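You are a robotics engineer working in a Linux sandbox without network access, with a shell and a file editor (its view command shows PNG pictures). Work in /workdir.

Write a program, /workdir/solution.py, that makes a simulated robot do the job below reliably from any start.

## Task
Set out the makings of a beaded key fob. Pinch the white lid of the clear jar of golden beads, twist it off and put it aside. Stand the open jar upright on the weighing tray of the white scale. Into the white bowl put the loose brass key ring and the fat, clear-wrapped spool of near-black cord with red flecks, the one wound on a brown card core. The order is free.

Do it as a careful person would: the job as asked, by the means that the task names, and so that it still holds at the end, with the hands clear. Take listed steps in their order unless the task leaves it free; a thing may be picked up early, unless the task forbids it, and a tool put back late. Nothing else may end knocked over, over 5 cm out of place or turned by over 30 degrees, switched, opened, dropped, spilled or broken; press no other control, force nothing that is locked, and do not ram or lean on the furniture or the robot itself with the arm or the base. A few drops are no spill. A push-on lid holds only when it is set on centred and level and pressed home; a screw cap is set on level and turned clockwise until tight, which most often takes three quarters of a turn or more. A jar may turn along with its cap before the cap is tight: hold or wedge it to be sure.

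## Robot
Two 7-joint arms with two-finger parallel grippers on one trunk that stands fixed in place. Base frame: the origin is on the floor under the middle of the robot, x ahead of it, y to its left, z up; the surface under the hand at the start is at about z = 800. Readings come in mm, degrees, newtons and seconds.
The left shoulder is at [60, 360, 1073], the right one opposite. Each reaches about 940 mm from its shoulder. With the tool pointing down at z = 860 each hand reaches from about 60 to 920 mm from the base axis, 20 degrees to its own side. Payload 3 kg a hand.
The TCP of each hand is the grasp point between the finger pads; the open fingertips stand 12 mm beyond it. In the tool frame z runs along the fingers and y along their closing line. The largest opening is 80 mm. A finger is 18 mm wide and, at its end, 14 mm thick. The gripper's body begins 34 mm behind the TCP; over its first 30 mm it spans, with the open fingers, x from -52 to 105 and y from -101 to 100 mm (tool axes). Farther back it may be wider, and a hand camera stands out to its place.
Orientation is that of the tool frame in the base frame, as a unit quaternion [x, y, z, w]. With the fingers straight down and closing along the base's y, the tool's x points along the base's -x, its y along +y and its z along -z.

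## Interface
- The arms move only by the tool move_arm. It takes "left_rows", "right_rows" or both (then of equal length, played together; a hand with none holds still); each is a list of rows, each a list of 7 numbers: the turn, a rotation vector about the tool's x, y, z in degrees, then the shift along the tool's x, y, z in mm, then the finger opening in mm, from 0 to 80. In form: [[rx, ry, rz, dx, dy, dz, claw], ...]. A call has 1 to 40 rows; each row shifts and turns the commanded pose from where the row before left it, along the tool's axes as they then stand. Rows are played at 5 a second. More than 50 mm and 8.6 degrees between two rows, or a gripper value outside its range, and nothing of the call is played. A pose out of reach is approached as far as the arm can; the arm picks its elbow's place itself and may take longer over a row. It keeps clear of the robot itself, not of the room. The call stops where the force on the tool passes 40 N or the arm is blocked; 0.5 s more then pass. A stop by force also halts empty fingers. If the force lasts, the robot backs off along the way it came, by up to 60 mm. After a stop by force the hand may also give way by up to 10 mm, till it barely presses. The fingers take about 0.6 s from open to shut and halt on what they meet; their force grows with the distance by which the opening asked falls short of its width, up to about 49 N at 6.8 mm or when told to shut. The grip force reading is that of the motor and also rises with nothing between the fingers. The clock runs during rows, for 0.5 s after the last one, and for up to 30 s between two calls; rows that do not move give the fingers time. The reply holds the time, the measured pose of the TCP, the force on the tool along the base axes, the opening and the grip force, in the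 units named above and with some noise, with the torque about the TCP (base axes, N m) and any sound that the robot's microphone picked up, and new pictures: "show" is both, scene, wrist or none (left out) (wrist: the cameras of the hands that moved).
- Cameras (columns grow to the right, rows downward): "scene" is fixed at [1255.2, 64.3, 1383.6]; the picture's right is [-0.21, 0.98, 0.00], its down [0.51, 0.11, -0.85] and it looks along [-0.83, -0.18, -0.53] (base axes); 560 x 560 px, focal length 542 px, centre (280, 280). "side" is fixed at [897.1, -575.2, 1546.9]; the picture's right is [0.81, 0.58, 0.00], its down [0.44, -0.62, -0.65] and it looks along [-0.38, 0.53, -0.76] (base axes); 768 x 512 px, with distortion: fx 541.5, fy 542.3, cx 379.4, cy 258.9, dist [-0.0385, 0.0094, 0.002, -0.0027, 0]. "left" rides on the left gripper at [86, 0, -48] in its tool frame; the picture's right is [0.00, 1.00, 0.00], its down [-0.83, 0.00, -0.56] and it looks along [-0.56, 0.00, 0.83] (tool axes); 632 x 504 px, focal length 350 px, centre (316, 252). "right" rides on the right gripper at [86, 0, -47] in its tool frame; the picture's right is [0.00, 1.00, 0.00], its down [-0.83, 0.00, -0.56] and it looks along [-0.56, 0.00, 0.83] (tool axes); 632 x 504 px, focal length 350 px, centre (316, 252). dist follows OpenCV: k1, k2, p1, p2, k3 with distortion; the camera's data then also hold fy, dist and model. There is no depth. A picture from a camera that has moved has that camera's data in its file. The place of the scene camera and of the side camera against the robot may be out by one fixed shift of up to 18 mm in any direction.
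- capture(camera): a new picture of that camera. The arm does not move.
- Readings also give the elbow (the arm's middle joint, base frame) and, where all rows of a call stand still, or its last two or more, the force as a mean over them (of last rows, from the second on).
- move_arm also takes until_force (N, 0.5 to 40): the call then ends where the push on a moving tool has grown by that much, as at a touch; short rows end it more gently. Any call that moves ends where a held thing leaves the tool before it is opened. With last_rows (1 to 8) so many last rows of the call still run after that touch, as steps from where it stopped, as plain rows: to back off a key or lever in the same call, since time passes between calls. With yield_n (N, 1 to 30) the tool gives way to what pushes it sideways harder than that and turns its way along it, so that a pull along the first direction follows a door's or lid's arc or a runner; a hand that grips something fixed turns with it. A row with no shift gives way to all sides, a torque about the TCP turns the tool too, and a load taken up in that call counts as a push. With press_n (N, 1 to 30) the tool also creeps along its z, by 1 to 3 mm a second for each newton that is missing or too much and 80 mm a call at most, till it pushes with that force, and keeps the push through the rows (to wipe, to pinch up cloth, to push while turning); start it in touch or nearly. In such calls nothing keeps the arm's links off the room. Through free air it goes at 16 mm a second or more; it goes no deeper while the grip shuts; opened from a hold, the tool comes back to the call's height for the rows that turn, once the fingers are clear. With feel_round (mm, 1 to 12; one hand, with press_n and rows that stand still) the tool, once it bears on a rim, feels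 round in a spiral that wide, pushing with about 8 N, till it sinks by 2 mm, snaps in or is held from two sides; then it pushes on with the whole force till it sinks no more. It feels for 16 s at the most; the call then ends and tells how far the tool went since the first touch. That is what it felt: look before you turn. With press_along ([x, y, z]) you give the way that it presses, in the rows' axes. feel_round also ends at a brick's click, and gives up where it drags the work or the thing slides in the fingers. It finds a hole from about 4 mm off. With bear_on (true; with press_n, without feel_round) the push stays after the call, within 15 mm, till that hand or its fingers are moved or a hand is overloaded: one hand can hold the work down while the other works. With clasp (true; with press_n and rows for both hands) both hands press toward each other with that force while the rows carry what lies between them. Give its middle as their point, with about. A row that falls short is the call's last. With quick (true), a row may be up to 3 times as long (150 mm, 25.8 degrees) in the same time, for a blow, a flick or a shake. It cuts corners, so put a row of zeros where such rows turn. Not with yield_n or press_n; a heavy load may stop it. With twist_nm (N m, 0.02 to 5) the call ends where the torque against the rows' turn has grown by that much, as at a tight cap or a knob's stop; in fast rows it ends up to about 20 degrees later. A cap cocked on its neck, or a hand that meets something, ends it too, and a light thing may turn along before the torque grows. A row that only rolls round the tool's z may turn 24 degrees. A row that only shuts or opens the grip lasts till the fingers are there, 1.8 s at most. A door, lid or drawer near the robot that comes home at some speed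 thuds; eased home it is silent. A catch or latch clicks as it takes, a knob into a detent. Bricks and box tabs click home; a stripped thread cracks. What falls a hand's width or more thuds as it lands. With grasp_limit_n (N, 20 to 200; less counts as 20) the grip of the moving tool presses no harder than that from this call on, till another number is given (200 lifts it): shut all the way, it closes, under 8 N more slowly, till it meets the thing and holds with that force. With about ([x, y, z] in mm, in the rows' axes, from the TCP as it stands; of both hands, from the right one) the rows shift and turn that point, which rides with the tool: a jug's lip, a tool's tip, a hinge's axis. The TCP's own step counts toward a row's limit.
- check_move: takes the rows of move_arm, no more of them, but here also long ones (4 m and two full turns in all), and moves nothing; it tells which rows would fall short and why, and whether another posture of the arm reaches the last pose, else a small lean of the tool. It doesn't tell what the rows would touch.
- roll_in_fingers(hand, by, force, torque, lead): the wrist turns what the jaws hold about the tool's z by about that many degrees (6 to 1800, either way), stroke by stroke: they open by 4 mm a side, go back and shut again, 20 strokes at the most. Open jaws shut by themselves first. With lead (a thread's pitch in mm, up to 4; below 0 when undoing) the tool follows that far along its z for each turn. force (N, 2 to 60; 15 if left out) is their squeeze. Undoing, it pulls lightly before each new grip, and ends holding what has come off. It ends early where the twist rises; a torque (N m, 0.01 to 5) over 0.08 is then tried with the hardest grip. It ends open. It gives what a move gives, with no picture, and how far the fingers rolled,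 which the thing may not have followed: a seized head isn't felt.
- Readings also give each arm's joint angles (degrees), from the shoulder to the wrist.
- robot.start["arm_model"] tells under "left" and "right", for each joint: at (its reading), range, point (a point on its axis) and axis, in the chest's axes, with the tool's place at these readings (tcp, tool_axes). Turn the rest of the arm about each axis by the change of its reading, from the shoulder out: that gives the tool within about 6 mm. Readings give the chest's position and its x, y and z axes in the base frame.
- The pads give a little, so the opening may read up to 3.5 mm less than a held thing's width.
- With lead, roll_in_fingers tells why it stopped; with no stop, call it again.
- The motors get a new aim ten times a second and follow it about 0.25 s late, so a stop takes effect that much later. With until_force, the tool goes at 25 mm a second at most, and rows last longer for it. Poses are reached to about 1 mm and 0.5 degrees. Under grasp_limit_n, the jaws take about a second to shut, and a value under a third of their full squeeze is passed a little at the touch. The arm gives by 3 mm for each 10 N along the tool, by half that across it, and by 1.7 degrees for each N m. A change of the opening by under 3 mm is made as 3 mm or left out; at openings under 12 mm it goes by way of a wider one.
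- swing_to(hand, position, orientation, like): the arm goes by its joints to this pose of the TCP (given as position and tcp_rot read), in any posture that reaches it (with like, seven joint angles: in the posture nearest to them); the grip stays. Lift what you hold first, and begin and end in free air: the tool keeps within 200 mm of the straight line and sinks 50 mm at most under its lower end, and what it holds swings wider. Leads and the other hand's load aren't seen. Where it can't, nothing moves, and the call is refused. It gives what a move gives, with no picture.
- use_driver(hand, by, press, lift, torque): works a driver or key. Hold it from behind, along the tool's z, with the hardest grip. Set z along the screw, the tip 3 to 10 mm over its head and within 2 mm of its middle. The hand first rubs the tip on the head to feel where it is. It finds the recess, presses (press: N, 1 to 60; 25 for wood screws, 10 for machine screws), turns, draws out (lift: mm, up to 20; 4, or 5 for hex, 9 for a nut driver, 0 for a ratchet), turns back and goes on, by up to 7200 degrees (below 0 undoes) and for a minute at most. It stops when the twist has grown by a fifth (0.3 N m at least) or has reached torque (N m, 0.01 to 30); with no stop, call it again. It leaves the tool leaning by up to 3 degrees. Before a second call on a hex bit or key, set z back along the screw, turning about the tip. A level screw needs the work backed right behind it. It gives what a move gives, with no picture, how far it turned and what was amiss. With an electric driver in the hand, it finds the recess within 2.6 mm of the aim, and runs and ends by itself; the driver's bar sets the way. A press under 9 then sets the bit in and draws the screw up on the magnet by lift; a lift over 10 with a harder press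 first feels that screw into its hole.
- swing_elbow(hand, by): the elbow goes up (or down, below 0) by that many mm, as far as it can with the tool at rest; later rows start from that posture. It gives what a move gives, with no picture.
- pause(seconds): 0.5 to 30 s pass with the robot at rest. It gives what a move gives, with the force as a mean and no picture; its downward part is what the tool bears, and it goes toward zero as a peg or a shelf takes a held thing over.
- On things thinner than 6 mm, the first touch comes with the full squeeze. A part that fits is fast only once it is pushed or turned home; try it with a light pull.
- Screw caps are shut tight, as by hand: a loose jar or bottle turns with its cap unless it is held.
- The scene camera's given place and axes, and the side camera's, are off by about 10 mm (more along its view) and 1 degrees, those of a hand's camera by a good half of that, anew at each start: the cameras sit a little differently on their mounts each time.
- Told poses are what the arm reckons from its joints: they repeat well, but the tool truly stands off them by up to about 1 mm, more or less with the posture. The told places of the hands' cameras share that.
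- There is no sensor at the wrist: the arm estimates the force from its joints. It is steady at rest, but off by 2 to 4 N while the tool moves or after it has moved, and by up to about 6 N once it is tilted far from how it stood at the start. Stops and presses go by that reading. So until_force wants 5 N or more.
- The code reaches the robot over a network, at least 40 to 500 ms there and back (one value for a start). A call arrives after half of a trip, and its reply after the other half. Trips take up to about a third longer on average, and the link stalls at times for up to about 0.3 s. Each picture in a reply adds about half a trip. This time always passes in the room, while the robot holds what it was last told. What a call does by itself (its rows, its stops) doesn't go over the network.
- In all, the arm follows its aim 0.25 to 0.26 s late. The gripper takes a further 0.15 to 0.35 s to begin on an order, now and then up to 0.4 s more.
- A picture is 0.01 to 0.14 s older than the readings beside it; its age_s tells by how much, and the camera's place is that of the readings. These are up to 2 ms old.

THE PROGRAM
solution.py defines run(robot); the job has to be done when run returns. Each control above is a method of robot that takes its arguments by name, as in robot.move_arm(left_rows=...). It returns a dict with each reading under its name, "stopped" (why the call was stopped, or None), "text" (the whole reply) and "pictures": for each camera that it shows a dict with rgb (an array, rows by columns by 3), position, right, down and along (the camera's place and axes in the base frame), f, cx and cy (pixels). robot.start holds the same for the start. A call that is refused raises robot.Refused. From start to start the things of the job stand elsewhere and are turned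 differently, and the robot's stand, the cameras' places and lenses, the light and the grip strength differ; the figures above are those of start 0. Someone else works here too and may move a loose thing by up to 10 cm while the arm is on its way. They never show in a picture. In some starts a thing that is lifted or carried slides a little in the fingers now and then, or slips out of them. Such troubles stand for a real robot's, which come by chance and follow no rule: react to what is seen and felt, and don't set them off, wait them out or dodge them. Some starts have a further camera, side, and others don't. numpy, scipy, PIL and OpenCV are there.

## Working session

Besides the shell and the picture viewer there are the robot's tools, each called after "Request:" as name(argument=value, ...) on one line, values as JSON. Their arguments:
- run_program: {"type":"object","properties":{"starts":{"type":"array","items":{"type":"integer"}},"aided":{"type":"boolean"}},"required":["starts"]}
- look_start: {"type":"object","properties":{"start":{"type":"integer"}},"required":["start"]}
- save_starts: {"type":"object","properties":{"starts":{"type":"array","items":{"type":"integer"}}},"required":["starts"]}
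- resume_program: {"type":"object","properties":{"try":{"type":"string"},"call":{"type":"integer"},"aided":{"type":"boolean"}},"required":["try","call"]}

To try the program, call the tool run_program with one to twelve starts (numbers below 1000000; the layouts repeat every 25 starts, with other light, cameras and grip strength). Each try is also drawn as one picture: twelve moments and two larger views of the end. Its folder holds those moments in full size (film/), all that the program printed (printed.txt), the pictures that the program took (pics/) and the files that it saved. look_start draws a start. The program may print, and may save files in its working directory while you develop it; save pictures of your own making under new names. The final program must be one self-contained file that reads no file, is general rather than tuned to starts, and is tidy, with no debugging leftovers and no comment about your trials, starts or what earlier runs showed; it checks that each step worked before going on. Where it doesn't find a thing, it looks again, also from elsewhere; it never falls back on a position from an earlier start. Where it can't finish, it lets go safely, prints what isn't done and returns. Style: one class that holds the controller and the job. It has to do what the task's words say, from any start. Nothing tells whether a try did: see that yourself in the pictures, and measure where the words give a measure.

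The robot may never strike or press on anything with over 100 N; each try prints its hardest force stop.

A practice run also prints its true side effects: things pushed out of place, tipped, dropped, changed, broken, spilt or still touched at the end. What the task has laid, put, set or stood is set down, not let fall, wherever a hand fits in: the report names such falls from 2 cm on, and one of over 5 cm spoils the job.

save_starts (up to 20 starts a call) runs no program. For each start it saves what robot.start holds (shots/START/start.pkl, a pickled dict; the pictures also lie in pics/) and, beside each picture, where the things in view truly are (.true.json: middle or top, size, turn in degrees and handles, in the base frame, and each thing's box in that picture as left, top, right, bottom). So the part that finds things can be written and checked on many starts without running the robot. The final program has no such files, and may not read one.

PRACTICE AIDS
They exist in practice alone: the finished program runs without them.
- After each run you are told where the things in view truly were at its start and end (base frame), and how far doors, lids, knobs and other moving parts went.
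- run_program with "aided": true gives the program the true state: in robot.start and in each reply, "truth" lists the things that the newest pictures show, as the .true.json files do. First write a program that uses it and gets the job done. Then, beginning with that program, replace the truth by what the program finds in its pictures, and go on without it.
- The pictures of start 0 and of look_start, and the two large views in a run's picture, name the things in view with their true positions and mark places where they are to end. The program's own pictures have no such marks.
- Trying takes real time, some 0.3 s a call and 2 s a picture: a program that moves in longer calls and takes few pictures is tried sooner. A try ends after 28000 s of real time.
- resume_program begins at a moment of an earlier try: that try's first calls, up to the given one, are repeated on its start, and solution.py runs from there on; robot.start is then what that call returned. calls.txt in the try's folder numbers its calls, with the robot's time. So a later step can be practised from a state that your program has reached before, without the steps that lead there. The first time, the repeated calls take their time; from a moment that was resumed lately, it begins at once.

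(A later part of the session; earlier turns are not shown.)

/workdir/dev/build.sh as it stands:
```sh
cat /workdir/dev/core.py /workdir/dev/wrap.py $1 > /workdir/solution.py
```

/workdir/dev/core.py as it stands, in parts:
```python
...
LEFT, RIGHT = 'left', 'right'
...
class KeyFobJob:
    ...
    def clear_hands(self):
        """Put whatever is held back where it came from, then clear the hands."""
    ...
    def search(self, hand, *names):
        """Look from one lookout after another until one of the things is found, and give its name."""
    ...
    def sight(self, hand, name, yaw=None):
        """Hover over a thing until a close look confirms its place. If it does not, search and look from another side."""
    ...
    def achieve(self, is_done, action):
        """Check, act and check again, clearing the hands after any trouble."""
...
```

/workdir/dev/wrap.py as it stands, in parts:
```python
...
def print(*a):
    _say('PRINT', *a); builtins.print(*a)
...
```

View /workdir/runs/018_start60/film.png

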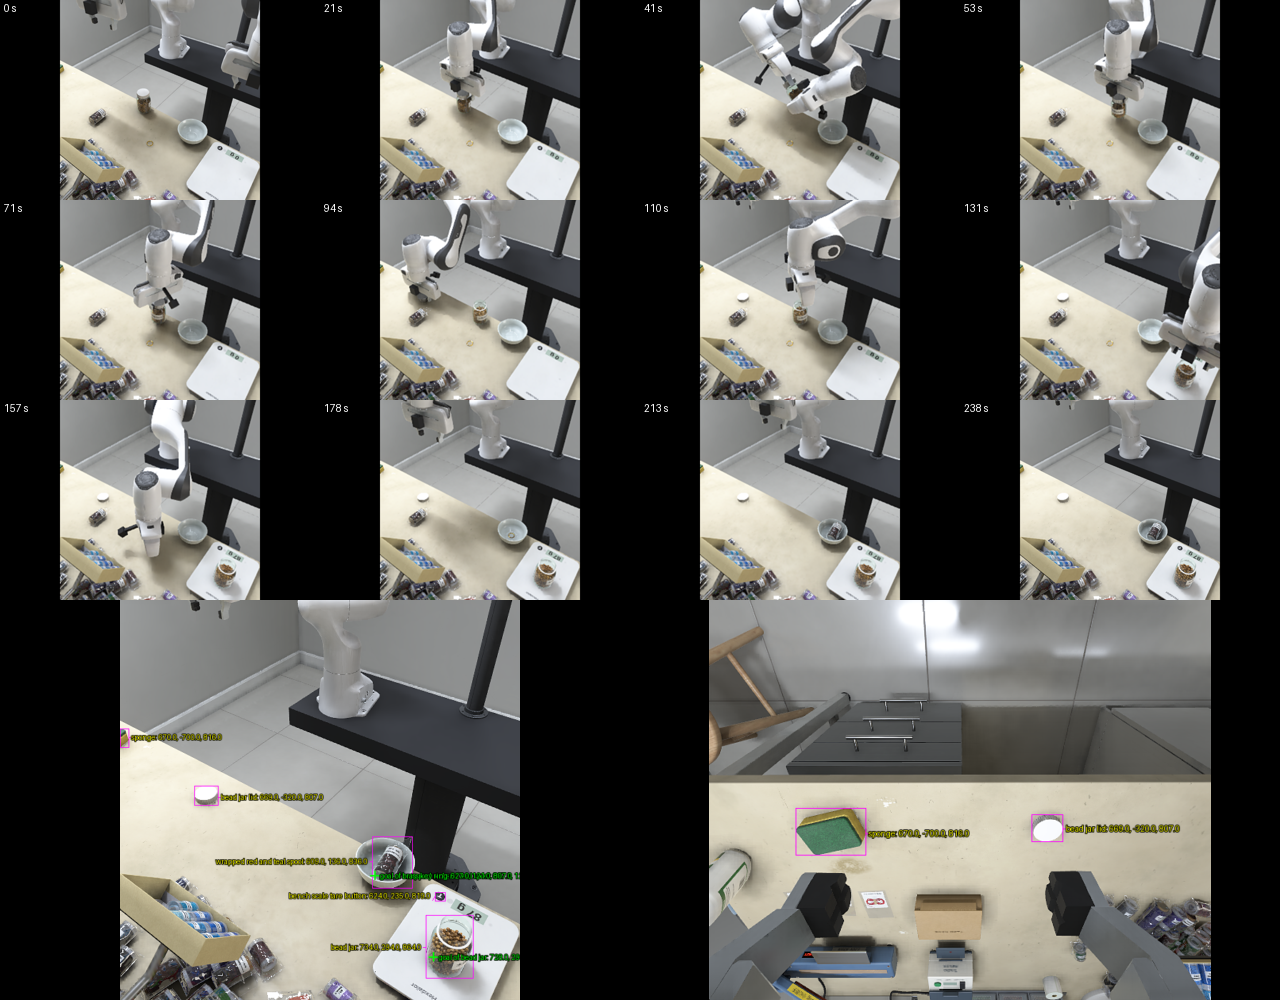

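```bash
cd /workdir; cat > dev/extra.py <<'E'

def _main(J):
    J.clear_hands()
    J.offset['right'] = np.array(OFF)
    J.search(RIGHT, 'bowl'); J.sight(RIGHT, 'bowl', 0)
    print(J.achieve(J.ring_is_in_bowl, J.put_ring_in_bowl))
E
O=$(grep "calibrate \['right'" runs/017_start60/log.txt | sed 's/.*None \[ *//; s/\]//; s/  */,/'); echo $O; sed -i "s/OFF/[$O]/" dev/extra.py; sh dev/build.sh /workdir/dev/extra.py; cd dev; python3 vw.py 018_start60:85,94,99
```

```text
-9.1,5.5
```

Request:
resume_program(try="017_start60", call=68, aided=true)

```text
start 60: the program ran to its end; ended at 204 s after 31 calls; force stops 0; side effects: none; picture: runs/019_start60/film.png
truly, at the start (base frame, mm): bead jar middle [613.0, -125.0, 846.0], turned -131.0 degrees; wrapped red and teal spool middle [761.0, -231.0, 818.0], turned -90.0 degrees; bead bowl top [627.0, 121.0, 807.0], turned -90.0 degrees; brass key ring middle [745.0, 11.0, 802.0], turned 39.0 degrees; bench scale pan top [728.0, 290.0, 818.0], turned -90.0 degrees; bench scale tare button middle [624.0, 235.0, 819.0], slid to -0.0 (shut 0.0, open 2.0); bench scale middle [710.0, 290.0, 809.0], turned -90.0 degrees; bead jar lid middle [613.0, -125.0, 889.0], turned -131.0 degrees; bead bowl middle [627.0, 121.0, 823.0], turned -90.0 degrees; wrapped lilac spool middle [877.0, 192.0, 814.0], turned 174.0 degrees; wrapped coral spool middle [888.0, 236.0, 814.0], turned 72.0 degrees; wrapped ivory spool middle [904.0, 344.0, 814.0], turned 46.0 degrees; empty bobbin middle [885.0, 445.0, 822.0], turned 110.0 degrees; blossom twin pack middle [935.0, 289.0, 814.0], turned -52.0 degrees; empty bobbin middle [875.0, 490.0, 822.0], turned 70.0 degrees; blue cord cone middle [955.0, 400.0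, 862.0], turned -90.0 degrees
truly, at the end (base frame, mm): bead jar middle [737.0, 294.0, 864.0], turned 152.0 degrees; wrapped red and teal spool middle [761.0, -231.0, 818.0], turned -90.0 degrees; bead bowl top [627.0, 121.0, 807.0], turned -90.0 degrees; brass key ring middle [611.0, 118.0, 809.0], turned 9.0 degrees; bench scale pan top [728.0, 290.0, 818.0], turned -90.0 degrees; bead bowl middle [627.0, 121.0, 823.0], turned -90.0 degrees; bench scale tare button middle [624.0, 235.0, 819.0], slid to -0.0 (shut 0.0, open 2.0); bench scale middle [710.0, 290.0, 809.0], turned -90.0 degrees; wrapped lilac spool middle [877.0, 192.0, 814.0], turned 174.0 degrees; wrapped dusky rose spool middle [899.0, 58.0, 815.0], turned -17.0 degrees; wrapped coral spool middle [888.0, 236.0, 814.0], turned 72.0 degrees; clear pack of orange cord middle [937.0, 164.0, 815.0], turned -90.0 degrees; iceland blue cord spool middle [953.0, 48.0, 922.0], turned -90.0 degrees; wrapped plum spool middle [946.0, 46.0, 815.0], turned -111.0 degrees; prussian blue cord spool middle [953.0, 18.0, 922.0], turned -90.0 degrees; wrapped purple cone middle [938.0, -34.0, 815.0], turned -100.0 degrees
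truly, parts that move: bench scale tare button slides from 0 (shut) to 2 (open) mm: -0 at the start, -0 to -0 on the way, -0 at the end; mailing box lid turns from 0 (shut) to 115 (open) degrees: -0 at the start, -0 to -0 on the way, -0 at the end
True
```

View /tmp/a.png

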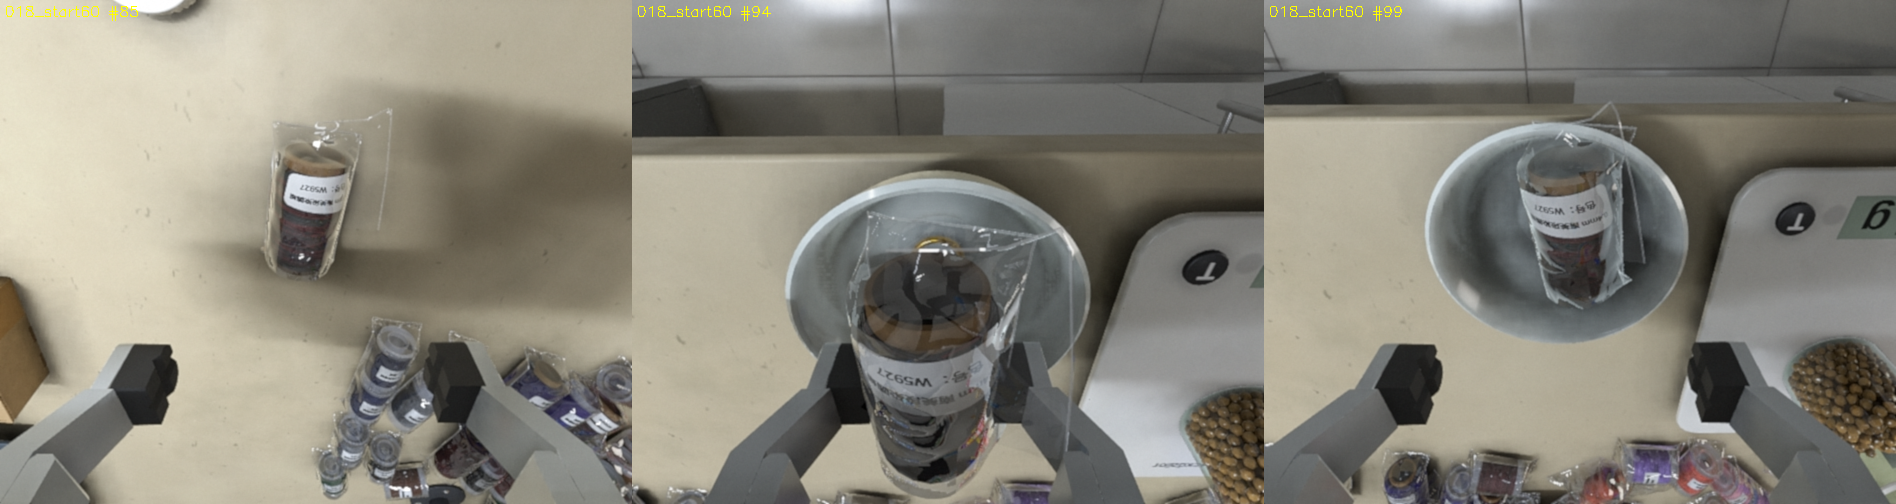

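```bash
cd /workdir; cut -c1-190 runs/019_start60/log.txt | tail -32; sh dev/build.sh
```

```text
#10 168.6 r sight.travel.move 1 [628.0, 117.5, 905.3] [0, 0, 0] F [-0.8, -0.9, -1.7] o 80.0 0.1 
#11 look r
      spot ['right', 'bowl'] -> {'xy': [625.73, 118.36], 'z': 846.0, 'yaw': 0.0} 
      bowl_contents [] -> (False, False) 
#12 172.6 r search.travel.move 11 [521.0, -231.0, 1129.7] [0, 0, 0] F [-1.5, 0.3, -2.7] o 80.0 0.1 
#13 look r
      spot ['right', 'ring'] -> {'xy': [768.0, 78.0], 'z': 802.0, 'yaw': 135.0} 
#14 178.2 r sight.travel.move 19 [766.4, 78.2, 861.8] [-13, 3, 135] F [-1.9, 0.3, -1.3] o 48.0 0.0 
#15 look r
      spot ['right', 'ring'] -> {'xy': [769.0, 93.0], 'z': 802.0, 'yaw': 135.0} 
#16 179.6 r sight.travel.move 1 [769.3, 92.0, 862.2] [-15, 3, 134] F [-2.1, 0.5, 0.3] o 48.0 0.0 
#17 look r
      spot ['right', 'ring'] -> {'xy': [770.0, 96.0], 'z': 802.0, 'yaw': 135.0} 
#18 183.3 r sight.travel.move 13 [770.7, 97.0, 861.8] [0, -16, 33] F [-1.3, 1.2, -1.7] o 48.0 0.1 
#19 look r
      spot ['right', 'ring'] -> {'xy': [773.0, 97.0], 'z': 802.0, 'yaw': 135.0} 
#20 184.5 r put_ring_in_bowl.lower.move 1 [776.0, 98.9, 862.1] [0, -18, 33] F [-0.9, -1.1, 0.4] o 48.0 0.0 
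#21 188.9 r achieve.put_ring_in_bowl.lower 22 [776.4, 98.8, 814.4] [0, -18, 33] F [-0.5, -0.6, -1.0] o 48.0 0.1 stopped in row 18 (right hand): the force on the tool changed by as much as wa
#22 189.8 r _main.achieve.put_ring_in_bowl 1 [776.5, 98.9, 814.4] [0, -18, 33] F [-0.5, -0.5, -0.9] o 48.0 0.1 
#23 191.8 r put_ring_in_bowl.grip.fingers 2 [776.5, 98.8, 815.2] [0, -18, 33] F [-0.3, -1.6, 0.1] o 21.8 48.4 
#24 193.3 r bring_to_bowl.rise.move 3 [775.9, 99.3, 870.3] [0, -18, 33] F [-0.8, 1.6, 0.9] o 21.8 47.8 
#25 195.3 r bring_to_bowl.travel.move 6 [744.7, 102.3, 869.0] [7, -10, -1] F [0.3, 0.5, -2.4] o 21.8 47.7 
#26 197.8 r put_ring_in_bowl.lay_in_bowl.move 9 [625.7, 118.2, 864.4] [0, 0, 0] F [-1.4, -0.4, -3.2] o 21.8 48.2 
#27 look r
      spot ['right', 'bowl'] -> {'xy': [626.79, 116.3], 'z': 846.0, 'yaw': 0.0} 
#28 200.7 r put_ring_in_bowl.lay_in_bowl.lower 9 [626.0, 118.9, 827.1] [0, 0, 0] F [-0.7, 0.7, -1.6] o 21.8 48.1 
#29 202.2 r lay_in_bowl.release.fingers 2 [626.1, 118.8, 827.0] [0, 0, 0] F [-0.8, 0.7, -1.6] o 30.8 0.1 
#30 203.3 r lay_in_bowl.rise.move 2 [626.0, 118.6, 904.9] [0, 0, 0] F [-1.0, -0.9, -2.5] o 30.8 0.1 
#31 look r
      spot ['right', 'bowl'] -> {'xy': [623.94, 119.32], 'z': 846.0, 'yaw': 0.0} 
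      bowl_contents [] -> (True, False) 
PRINT True
```

Request:
run_program(starts=[84,85,86,87,88,89,90,91,92,93,94,95], aided=true)

```text
start 84: the program ran to its end; ended at 291 s after 125 calls; force stops 0; side effects: none; picture: runs/020_start84/film.png
truly, at the start (base frame, mm): bead jar middle [649.0, -241.0, 846.0], turned -93.0 degrees; wrapped red and teal spool middle [761.0, -281.0, 818.0], turned -90.0 degrees; bead bowl top [675.0, 31.0, 807.0], turned 118.0 degrees; brass key ring middle [703.0, -64.0, 802.0], turned 60.0 degrees; bench scale pan top [728.0, 240.0, 818.0], turned -90.0 degrees; bead jar lid middle [649.0, -241.0, 889.0], turned -93.0 degrees; bench scale tare button middle [624.0, 185.0, 819.0], slid to -0.0 (shut 0.0, open 2.0); bench scale middle [710.0, 240.0, 809.0], turned -90.0 degrees; bead bowl middle [675.0, 31.0, 823.0], turned 118.0 degrees
truly, at the end (base frame, mm): bead jar middle [738.0, 244.0, 864.0], turned -165.0 degrees; wrapped red and teal spool middle [665.0, 41.0, 840.0], turned -98.0 degrees; bead bowl top [675.0, 31.0, 807.0], turned 118.0 degrees; brass key ring middle [676.0, 32.0, 809.0], turned -136.0 degrees; bench scale pan top [728.0, 240.0, 818.0], turned -90.0 degrees; bead jar lid middle [666.0, -359.0, 807.0], turned 25.0 degrees
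truly, parts that move: bench scale tare button slides from 0 (shut) to 2 (open) mm: -0 at the start, -0 to -0 on the way, -0 at the end; mailing box lid turns from 0 (shut) to 115 (open) degrees: -0 at the start, -0 to -0 on the way, -0 at the end
Trouble: the ring slipped out of the fingers.
Done: the lid twisted off and put aside
Done: the open jar on the scale
Done: the key ring in the bowl
Done: the spool in the bowl

start 85: the program ran to its end; ended at 227 s after 114 calls; force stops 0; side effects: none; picture: runs/020_start85/film.png
truly, at the start (base frame, mm): bead jar middle [613.0, -125.0, 846.0], turned -131.0 degrees; wrapped red and teal spool middle [761.0, -231.0, 818.0], turned -90.0 degrees; bead bowl top [627.0, 121.0, 807.0], turned -90.0 degrees; brass key ring middle [745.0, 11.0, 802.0], turned 39.0 degrees; bench scale pan top [728.0, 290.0, 818.0], turned -90.0 degrees; bead jar lid middle [613.0, -125.0, 889.0], turned -131.0 degrees; bench scale tare button middle [624.0, 235.0, 819.0], slid to -0.0 (shut 0.0, open 2.0); bead bowl middle [627.0, 121.0, 823.0], turned -90.0 degrees; bench scale middle [710.0, 290.0, 809.0], turned -90.0 degrees; jade blue cord spool middle [953.0, -41.0, 922.0], turned -90.0 degrees; navy twin pack middle [912.0, -160.0, 814.0], turned -93.0 degrees; whale-fall blue cord spool middle [953.0, -11.0, 922.0], turned -90.0 degrees; slate twin pack middle [920.0, -113.0, 814.0], turned -110.0 degrees; kraft sample tray middle [970.0, -20.0, 944.0], turned -90.0 degrees
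truly, at the end (base frame, mm): bead jar middle [719.0, 294.0, 864.0], turned 135.0 degrees; wrapped red and teal spool middle [611.0, 136.0, 833.0], turned -89.0 degrees; bead bowl top [628.0, 121.0, 807.0], turned -90.0 degrees; brass key ring middle [626.0, 121.0, 809.0], turned 43.0 degrees; bench scale pan top [728.0, 290.0, 818.0], turned -90.0 degrees; bead jar lid middle [664.0, -309.0, 807.0], turned -22.0 degrees; bench scale tare button middle [624.0, 235.0, 819.0], slid to -0.0 (shut 0.0, open 2.0); sponge middle [670.0, -700.0, 816.0]
truly, parts that move: bench scale tare button slides from 0 (shut) to 2 (open) mm: -0 at the start, -0 to -0 on the way, -0 at the end; mailing box lid turns from 0 (shut) to 115 (open) degrees: -0 at the start, -0 to -0 on the way, -0 at the end
Done: the lid twisted off and put aside
Done: the open jar on the scale
Done: the key ring in the bowl
Done: the spool in the bowl

start 86: the program ran to its end; ended at 220 s after 107 calls; force stops 0; side effects: none; picture: runs/020_start86/film.png
truly, at the start (base frame, mm): bead jar middle [720.0, -199.0, 846.0], turned -91.0 degrees; wrapped red and teal spool middle [761.0, -281.0, 818.0], turned -90.0 degrees; bead bowl top [702.0, 72.0, 807.0], turned -180.0 degrees; brass key ring middle [741.0, -30.0, 802.0], turned 53.0 degrees; bench scale pan top [728.0, 240.0, 818.0], turned -90.0 degrees; bench scale tare button middle [624.0, 185.0, 819.0], slid to -0.0 (shut 0.0, open 2.0); bead jar lid middle [720.0, -199.0, 889.0], turned -91.0 degrees; bench scale middle [710.0, 240.0, 809.0], turned -90.0 degrees; bead bowl middle [702.0, 72.0, 823.0], turned -180.0 degrees; wrapped lilac spool middle [877.0, 141.0, 814.0], turned 174.0 degrees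; wrapped coral spool middle [888.0, 186.0, 814.0], turned 72.0 degrees; wrapped ivory spool middle [904.0, 293.0, 814.0], turned 46.0 degrees; empty bobbin middle [885.0, 395.0, 822.0], turned 110.0 degrees; blossom twin pack middle [935.0, 239.0, 814.0], turned -52.0 degrees; jade blue cord spool middle [953.0, -91.0, 922.0], turned -90.0 degrees; empty bobbin middle [875.0, 440.0, 822.0], turned 70.0 degrees
truly, at the end (base frame, mm): bead jar middle [732.0, 231.0, 864.0], turned 174.0 degrees; wrapped red and teal spool middle [693.0, 83.0, 839.0], turned -99.0 degrees; bead bowl top [702.0, 72.0, 807.0], turned -180.0 degrees; brass key ring middle [703.0, 71.0, 809.0], turned -58.0 degrees; bench scale pan top [728.0, 240.0, 818.0], turned -90.0 degrees; bead jar lid middle [656.0, -356.0, 807.0], turned 20.0 degrees
truly, parts that move: bench scale tare button slides from 0 (shut) to 2 (open) mm: -0 at the start, -0 to -0 on the way, -0 at the end; mailing box lid turns from 0 (shut) to 115 (open) degrees: -0 at the start, -0 to -0 on the way, -0 at the end
Done: the lid twisted off and put aside
Done: the open jar on the scale
Done: the key ring in the bowl
Done: the spool in the bowl

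start 87: the program ran to its end; ended at 204 s after 111 calls; force stops 0; side effects: none; picture: runs/020_start87/film.png
truly, at the start (base frame, mm): bead jar middle [570.0, -204.0, 846.0], turned 118.0 degrees; wrapped red and teal spool middle [711.0, -331.0, 818.0], turned -90.0 degrees; bead bowl top [702.0, 3.0, 807.0], turned -158.0 degrees; brass key ring middle [608.0, -126.0, 802.0], turned 144.0 degrees; bench scale pan top [678.0, 190.0, 818.0], turned -90.0 degrees; bead jar lid middle [570.0, -204.0, 889.0], turned 118.0 degrees; bench scale tare button middle [574.0, 135.0, 819.0], slid to -0.0 (shut 0.0, open 2.0); bench scale middle [660.0, 190.0, 809.0], turned -90.0 degrees; bead bowl middle [702.0, 3.0, 823.0], turned -158.0 degrees; wrapped lilac spool middle [827.0, 92.0, 814.0], turned 174.0 degrees; wrapped coral spool middle [838.0, 136.0, 814.0], turned 72.0 degrees; wrapped ivory spool middle [854.0, 244.0, 814.0], turned 46.0 degrees; iceland blue cord spool middle [903.0, -52.0, 922.0], turned -90.0 degrees; blossom twin pack middle [885.0, 189.0, 814.0], turned -52.0 degrees; sea blue cord spool middle [932.0, -53.0, 956.0], turned -90.0 degrees; prussian blue cord spool middle [903.0, -82.0, 922.0], turned -90.0 degrees
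truly, at the end (base frame, mm): bead jar middle [685.0, 188.0, 864.0], turned 39.0 degrees; wrapped red and teal spool middle [688.0, 16.0, 840.0], turned -96.0 degrees; bead bowl top [704.0, 3.0, 807.0], turned -159.0 degrees; brass key ring middle [705.0, 4.0, 809.0], turned 90.0 degrees; bench scale pan top [678.0, 190.0, 818.0], turned -90.0 degrees; bead jar lid middle [616.0, -403.0, 807.0], turned -132.0 degrees; order card middle [620.0, 620.0, 800.0], turned -94.0 degrees
truly, parts that move: bench scale tare button slides from 0 (shut) to 2 (open) mm: -0 at the start, -0 to -0 on the way, -0 at the end; mailing box lid turns from 0 (shut) to 115 (open) degrees: -0 at the start, -0 to -0 on the way, -0 at the end
Done: the lid twisted off and put aside
Done: the open jar on the scale
Done: the key ring in the bowl
Done: the spool in the bowl

start 88: the program ran to its end; ended at 213 s after 107 calls; force stops 0; side effects: none; picture: runs/020_start88/film.png
truly, at the start (base frame, mm): bead jar middle [680.0, -139.0, 846.0], turned -147.0 degrees; wrapped red and teal spool middle [661.0, -331.0, 818.0], turned -90.0 degrees; bead bowl top [553.0, -2.0, 807.0], turned -83.0 degrees; brass key ring middle [492.0, -122.0, 802.0], turned -93.0 degrees; bench scale pan top [628.0, 190.0, 818.0], turned -90.0 degrees; bead jar lid middle [680.0, -139.0, 889.0], turned -147.0 degrees; bench scale tare button middle [524.0, 135.0, 819.0], slid to -0.0 (shut 0.0, open 2.0); bench scale middle [610.0, 190.0, 809.0], turned -90.0 degrees; bead bowl middle [553.0, -2.0, 823.0], turned -83.0 degrees; wrapped lilac spool middle [777.0, 91.0, 814.0], turned 174.0 degrees; wrapped coral spool middle [788.0, 136.0, 814.0], turned 72.0 degrees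; iceland blue cord spool middle [853.0, -52.0, 922.0], turned -90.0 degrees; sea blue cord spool middle [882.0, -53.0, 956.0], turned -90.0 degrees; wrapped ivory spool middle [804.0, 243.0, 814.0], turned 46.0 degrees; jade blue cord spool middle [853.0, -141.0, 922.0], turned -90.0 degrees; prussian blue cord spool middle [853.0, -82.0, 922.0], turned -90.0 degrees
truly, at the end (base frame, mm): bead jar middle [625.0, 189.0, 864.0], turned 123.0 degrees; wrapped red and teal spool middle [543.0, 7.0, 838.0], turned -96.0 degrees; bead bowl top [552.0, -2.0, 807.0], turned -82.0 degrees; brass key ring middle [550.0, -1.0, 809.0], turned -157.0 degrees; bench scale pan top [628.0, 190.0, 818.0], turned -90.0 degrees; bead jar lid middle [564.0, -396.0, 807.0], turned -38.0 degrees; order card middle [570.0, 620.0, 800.0], turned -94.0 degrees; bench scale middle [610.0, 190.0, 809.0], turned -90.0 degrees
truly, parts that move: bench scale tare button slides from 0 (shut) to 2 (open) mm: -0 at the start, -0 to -0 on the way, -0 at the end; mailing box lid turns from 0 (shut) to 115 (open) degrees: -0 at the start, -0 to -0 on the way, -0 at the end
Done: the lid twisted off and put aside
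Done: the open jar on the scale
Done: the key ring in the bowl
Done: the spool in the bowl

start 89: the program ran to its end; ended at 256 s after 139 calls; force stops 0; side effects: none; picture: runs/020_start89/film.png
truly, at the start (base frame, mm): bead jar middle [606.0, -412.0, 846.0], turned -73.0 degrees; wrapped red and teal spool middle [711.0, -331.0, 818.0], turned -90.0 degrees; bead bowl top [656.0, 5.0, 807.0], turned 143.0 degrees; brass key ring middle [570.0, -107.0, 802.0], turned -99.0 degrees; bench scale pan top [678.0, 190.0, 818.0], turned -90.0 degrees; bead jar lid middle [606.0, -412.0, 889.0], turned -73.0 degrees; navy twin pack middle [862.0, -261.0, 814.0], turned -93.0 degrees; jade blue cord spool middle [903.0, -141.0, 922.0], turned -90.0 degrees; slate twin pack middle [870.0, -214.0, 814.0], turned -110.0 degrees; bench scale tare button middle [574.0, 135.0, 819.0], slid to -0.0 (shut 0.0, open 2.0); whale-fall blue cord spool middle [903.0, -111.0, 922.0], turned -90.0 degrees; mailing box lid middle [856.0, -600.0, 842.0], turned to -0.0 degrees (shut 0.0, open 115.0); kraft sample tray middle [920.0, -120.0, 944.0], turned -90.0 degrees; moonlight blue cord spool middle [932.0, -112.0, 956.0], turned -90.0 degrees
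truly, at the end (base frame, mm): bead jar middle [679.0, 181.0, 864.0], turned -165.0 degrees; wrapped red and teal spool middle [646.0, 12.0, 839.0], turned -98.0 degrees; bead bowl top [656.0, 5.0, 807.0], turned 144.0 degrees; brass key ring middle [655.0, 4.0, 809.0], turned 11.0 degrees; bench scale pan top [678.0, 190.0, 818.0], turned -90.0 degrees; order card middle [620.0, 620.0, 800.0], turned -94.0 degrees; bead jar lid middle [613.0, -243.0, 807.0], turned 32.0 degrees
truly, parts that move: bench scale tare button slides from 0 (shut) to 2 (open) mm: -0 at the start, -0 to -0 on the way, -0 at the end; mailing box lid turns from 0 (shut) to 115 (open) degrees: -0 at the start, -0 to -0 on the way, -0 at the end
Trouble: the open jar slipped out of the fingers.
Trouble: the ring slipped out of the fingers.
Done: the lid twisted off and put aside
Done: the open jar on the scale
Done: the key ring in the bowl
Done: the spool in the bowl

start 90: the program ran to its end; ended at 206 s after 107 calls; force stops 0; side effects: none; picture: runs/020_start90/film.png
truly, at the start (base frame, mm): bead jar middle [636.0, -260.0, 846.0], turned -88.0 degrees; wrapped red and teal spool middle [761.0, -281.0, 818.0], turned -90.0 degrees; bead bowl top [645.0, 33.0, 807.0], turned 18.0 degrees; brass key ring middle [618.0, -66.0, 802.0], turned -32.0 degrees; bench scale pan top [728.0, 240.0, 818.0], turned -90.0 degrees; bead jar lid middle [636.0, -260.0, 889.0], turned -88.0 degrees; bench scale tare button middle [624.0, 185.0, 819.0], slid to -0.0 (shut 0.0, open 2.0); bead bowl middle [645.0, 33.0, 823.0], turned 18.0 degrees; bench scale middle [710.0, 240.0, 809.0], turned -90.0 degrees; wrapped lilac spool middle [877.0, 141.0, 814.0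], turned 174.0 degrees
truly, at the end (base frame, mm): bead jar middle [724.0, 238.0, 864.0], turned 179.0 degrees; wrapped red and teal spool middle [627.0, 46.0, 835.0], turned -82.0 degrees; bead bowl top [646.0, 33.0, 807.0], turned 18.0 degrees; brass key ring middle [646.0, 32.0, 809.0], turned -109.0 degrees; bench scale pan top [728.0, 240.0, 818.0], turned -90.0 degrees; bead jar lid middle [682.0, -383.0, 807.0], turned 23.0 degrees
truly, parts that move: bench scale tare button slides from 0 (shut) to 2 (open) mm: -0 at the start, -0 to -0 on the way, -0 at the end; mailing box lid turns from 0 (shut) to 115 (open) degrees: -0 at the start, -0 to -0 on the way, -0 at the end
Done: the lid twisted off and put aside
Done: the open jar on the scale
Done: the key ring in the bowl
Done: the spool in the bowl

start 91: the program ran to its end; ended at 295 s after 161 calls; force stops 0; side effects: brass key ring was let fall 2 cm into its place; picture: runs/020_start91/film.png
truly, at the start (base frame, mm): bead jar middle [633.0, -258.0, 846.0], turned -59.0 degrees; wrapped red and teal spool middle [761.0, -331.0, 818.0], turned -90.0 degrees; bead bowl top [682.0, -21.0, 807.0], turned 66.0 degrees; brass key ring middle [711.0, -126.0, 802.0], turned -142.0 degrees; bench scale pan top [728.0, 190.0, 818.0], turned -90.0 degrees; bead jar lid middle [633.0, -258.0, 889.0], turned -59.0 degrees; bench scale tare button middle [624.0, 135.0, 819.0], slid to -0.0 (shut 0.0, open 2.0); bench scale middle [710.0, 190.0, 809.0], turned -90.0 degrees; bead bowl middle [682.0, -21.0, 823.0], turned 66.0 degrees
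truly, at the end (base frame, mm): bead jar middle [726.0, 189.0, 864.0], turned -136.0 degrees; wrapped red and teal spool middle [682.0, -26.0, 850.0], turned 90.0 degrees; bead bowl top [683.0, -21.0, 807.0], turned 67.0 degrees; brass key ring middle [681.0, -21.0, 809.0], turned -179.0 degrees; bench scale pan top [728.0, 190.0, 818.0], turned -90.0 degrees; bead jar lid middle [665.0, -397.0, 807.0], turned 51.0 degrees; order card middle [670.0, 620.0, 800.0], turned -94.0 degrees
truly, parts that move: bench scale tare button slides from 0 (shut) to 2 (open) mm: -0 at the start, -0 to -0 on the way, -0 at the end; mailing box lid turns from 0 (shut) to 115 (open) degrees: -0 at the start, -0 to -0 on the way, -0 at the end
Trouble: the ring slipped out of the fingers.
Trouble: the ring slipped out of the fingers.
Trouble: the spool slipped out of the fingers.
Trouble: the spool slipped out of the fingers.
Done: the lid twisted off and put aside
Done: the open jar on the scale
Done: the key ring in the bowl
Done: the spool in the bowl

start 92: the program ran to its end; ended at 244 s after 108 calls; force stops 0; side effects: none; picture: runs/020_start92/film.png
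truly, at the start (base frame, mm): bead jar middle [690.0, -85.0, 846.0], turned 29.0 degrees; wrapped red and teal spool middle [661.0, -281.0, 818.0], turned -90.0 degrees; bead bowl top [567.0, 60.0, 807.0], turned -49.0 degrees; brass key ring middle [605.0, -73.0, 802.0], turned 86.0 degrees; bench scale pan top [628.0, 240.0, 818.0], turned -90.0 degrees; bench scale tare button middle [524.0, 185.0, 819.0], slid to -0.0 (shut 0.0, open 2.0); bead jar lid middle [690.0, -85.0, 889.0], turned 29.0 degrees; bench scale middle [610.0, 240.0, 809.0], turned -90.0 degrees; bead bowl middle [567.0, 60.0, 823.0], turned -49.0 degrees; jade blue cord spool middle [853.0, -91.0, 922.0], turned -90.0 degrees; navy twin pack middle [812.0, -210.0, 814.0], turned -93.0 degrees; kraft sample tray middle [870.0, -70.0, 944.0], turned -90.0 degrees; whale-fall blue cord spool middle [853.0, -61.0, 922.0], turned -90.0 degrees; moonlight blue cord spool middle [882.0, -62.0, 956.0], turned -90.0 degrees; slate twin pack middle [820.0, -163.0, 814.0], turned -110.0 degrees; prussian blue cord spool middle [853.0, -32.0, 922.0], turned -90.0 degrees
truly, at the end (base frame, mm): bead jar middle [631.0, 237.0, 864.0], turned -65.0 degrees; wrapped red and teal spool middle [551.0, 74.0, 835.0], turned -86.0 degrees; bead bowl top [569.0, 60.0, 807.0], turned -50.0 degrees; brass key ring middle [571.0, 60.0, 809.0], turned -21.0 degrees; bench scale pan top [628.0, 240.0, 818.0], turned -90.0 degrees; bead jar lid middle [564.0, -349.0, 807.0], turned 139.0 degrees; bench scale middle [610.0, 240.0, 809.0], turned -90.0 degrees; bench scale tare button middle [524.0, 185.0, 819.0], slid to -0.0 (shut 0.0, open 2.0); sponge middle [570.0, -750.0, 816.0]
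truly, parts that move: bench scale tare button slides from 0 (shut) to 2 (open) mm: -0 at the start, -0 to -0 on the way, -0 at the end; mailing box lid turns from 0 (shut) to 115 (open) degrees: -0 at the start, -0 to -0 on the way, -0 at the end
Done: the lid twisted off and put aside
Done: the open jar on the scale
Done: the key ring in the bowl
Done: the spool in the bowl

start 93: the program ran to its end; ended at 270 s after 133 calls; force stops 0; side effects: brass key ring was let fall 5 cm into its place; picture: runs/020_start93/film.png
truly, at the start (base frame, mm): bead jar middle [713.0, -242.0, 846.0], turned 100.0 degrees; wrapped red and teal spool middle [761.0, -331.0, 818.0], turned -90.0 degrees; bead bowl top [652.0, -5.0, 807.0], turned 138.0 degrees; brass key ring middle [611.0, -117.0, 802.0], turned 169.0 degrees; bench scale pan top [728.0, 190.0, 818.0], turned -90.0 degrees; bead jar lid middle [713.0, -242.0, 889.0], turned 100.0 degrees; bench scale tare button middle [624.0, 135.0, 819.0], slid to -0.0 (shut 0.0, open 2.0); bench scale middle [710.0, 190.0, 809.0], turned -90.0 degrees; bead bowl middle [652.0, -5.0, 823.0], turned 138.0 degrees; wrapped lilac spool middle [877.0, 91.0, 814.0], turned 174.0 degrees; wrapped coral spool middle [888.0, 136.0, 814.0], turned 72.0 degrees; iceland blue cord spool middle [953.0, -52.0, 922.0], turned -90.0 degrees; wrapped ivory spool middle [904.0, 243.0, 814.0], turned 46.0 degrees; sea blue cord spool middle [982.0, -53.0, 956.0], turned -90.0 degrees; blossom twin pack middle [935.0, 189.0, 814.0], turned -52.0 degrees; prussian blue cord spool middle [953.0, -82.0, 922.0], turned -90.0 degrees
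truly, at the end (base frame, mm): bead jar middle [741.0, 208.0, 864.0], turned 15.0 degrees; wrapped red and teal spool middle [636.0, 1.0, 831.0], turned -101.0 degrees; bead bowl top [651.0, -5.0, 807.0], turned 137.0 degrees; brass key ring middle [651.0, -12.0, 809.0], turned 115.0 degrees; bench scale pan top [728.0, 190.0, 818.0], turned -90.0 degrees; bead jar lid middle [670.0, -398.0, 807.0], turned -154.0 degrees; order card middle [670.0, 620.0, 800.0], turned -94.0 degrees
truly, parts that move: bench scale tare button slides from 0 (shut) to 2 (open) mm: -0 at the start, -0 to -0 on the way, -0 at the end; mailing box lid turns from 0 (shut) to 115 (open) degrees: -0 at the start, -0 to -0 on the way, -0 at the end
Trouble: the ring slipped out of the fingers.
Trouble: the spool slipped out of the fingers.
Done: the lid twisted off and put aside
Done: the open jar on the scale
Done: the key ring in the bowl
Done: the spool in the bowl

start 94: the program ran to its end; ended at 212 s after 109 calls; force stops 0; side effects: none; picture: runs/020_start94/film.png
truly, at the start (base frame, mm): bead jar middle [581.0, -131.0, 846.0], turned 126.0 degrees; wrapped red and teal spool middle [711.0, -281.0, 818.0], turned -90.0 degrees; bead bowl top [648.0, 64.0, 807.0], turned -127.0 degrees; brass key ring middle [562.0, -40.0, 802.0], turned 169.0 degrees; bench scale pan top [678.0, 240.0, 818.0], turned -90.0 degrees; bead jar lid middle [581.0, -131.0, 889.0], turned 126.0 degrees; bench scale tare button middle [574.0, 185.0, 819.0], slid to -0.0 (shut 0.0, open 2.0); bench scale middle [660.0, 240.0, 809.0], turned -90.0 degrees; bead bowl middle [648.0, 64.0, 823.0], turned -127.0 degrees; jade blue cord spool middle [903.0, -91.0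, 922.0], turned -90.0 degrees
truly, at the end (base frame, mm): bead jar middle [675.0, 240.0, 864.0], turned 43.0 degrees; wrapped red and teal spool middle [638.0, 74.0, 839.0], turned -99.0 degrees; bead bowl top [648.0, 64.0, 807.0], turned -127.0 degrees; brass key ring middle [648.0, 65.0, 809.0], turned 119.0 degrees; bench scale pan top [678.0, 240.0, 818.0], turned -90.0 degrees; bead jar lid middle [612.0, -338.0, 807.0], turned -125.0 degrees; order card middle [620.0, 670.0, 800.0], turned -94.0 degrees; bench scale tare button middle [574.0, 185.0, 819.0], slid to -0.0 (shut 0.0, open 2.0); bench scale middle [660.0, 240.0, 809.0], turned -90.0 degrees
truly, parts that move: bench scale tare button slides from 0 (shut) to 2 (open) mm: -0 at the start, -0 to -0 on the way, -0 at the end; mailing box lid turns from 0 (shut) to 115 (open) degrees: -0 at the start, -0 to -0 on the way, -0 at the end
Done: the lid twisted off and put aside
Done: the open jar on the scale
Done: the key ring in the bowl
Done: the spool in the bowl

start 95: the program ran to its end; ended at 233 s after 126 calls; force stops 0; side effects: none; picture: runs/020_start95/film.png
truly, at the start (base frame, mm): bead jar middle [727.0, -8.0, 846.0], turned -93.0 degrees; wrapped red and teal spool middle [661.0, -281.0, 818.0], turned -90.0 degrees; bead bowl top [594.0, 47.0, 807.0], turned -52.0 degrees; brass key ring middle [527.0, -60.0, 802.0], turned 47.0 degrees; bench scale pan top [628.0, 240.0, 818.0], turned -90.0 degrees; bench scale middle [610.0, 240.0, 809.0], turned -90.0 degrees; bench scale tare button middle [524.0, 185.0, 819.0], slid to -0.0 (shut 0.0, open 2.0); wrapped ivory spool middle [804.0, 293.0, 814.0], turned 46.0 degrees; empty bobbin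 middle [785.0, 395.0, 822.0], turned 110.0 degrees; blue cord cone middle [855.0, 350.0, 862.0], turned -90.0 degrees; wrapped coral spool middle [788.0, 186.0, 814.0], turned 72.0 degrees; wrapped lilac spool middle [777.0, 141.0, 814.0], turned 174.0 degrees; empty bobbin middle [775.0, 440.0, 822.0], turned 70.0 degrees; blossom twin pack middle [835.0, 239.0, 814.0], turned -52.0 degrees; bead bowl middle [594.0, 47.0, 823.0], turned -52.0 degrees; bead jar lid middle [727.0, -8.0, 889.0], turned -93.0 degrees
truly, at the end (base frame, mm): bead jar middle [633.0, 231.0, 864.0], turned 175.0 degrees; wrapped red and teal spool middle [586.0, 41.0, 845.0], turned 94.0 degrees; bead bowl top [594.0, 47.0, 807.0], turned -53.0 degrees; brass key ring middle [593.0, 47.0, 809.0], turned -13.0 degrees; bench scale pan top [628.0, 240.0, 818.0], turned -90.0 degrees; order card middle [570.0, 670.0, 800.0], turned -94.0 degrees; bench scale middle [610.0, 240.0, 809.0], turned -90.0 degrees; bench scale tare button middle [524.0, 185.0, 819.0], slid to -0.0 (shut 0.0, open 2.0); bead jar lid middle [551.0, -220.0, 807.0], turned 17.0 degrees; sponge middle [570.0, -750.0, 816.0]
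truly, parts that move: bench scale tare button slides from 0 (shut) to 2 (open) mm: -0 at the start, -0 to -0 on the way, -0 at the end; mailing box lid turns from 0 (shut) to 115 (open) degrees: -0 at the start, -0 to -0 on the way, -0 at the end
Trouble: the spool slipped out of the fingers.
Done: the lid twisted off and put aside
Done: the open jar on the scale
Done: the key ring in the bowl
Done: the spool in the bowl
```

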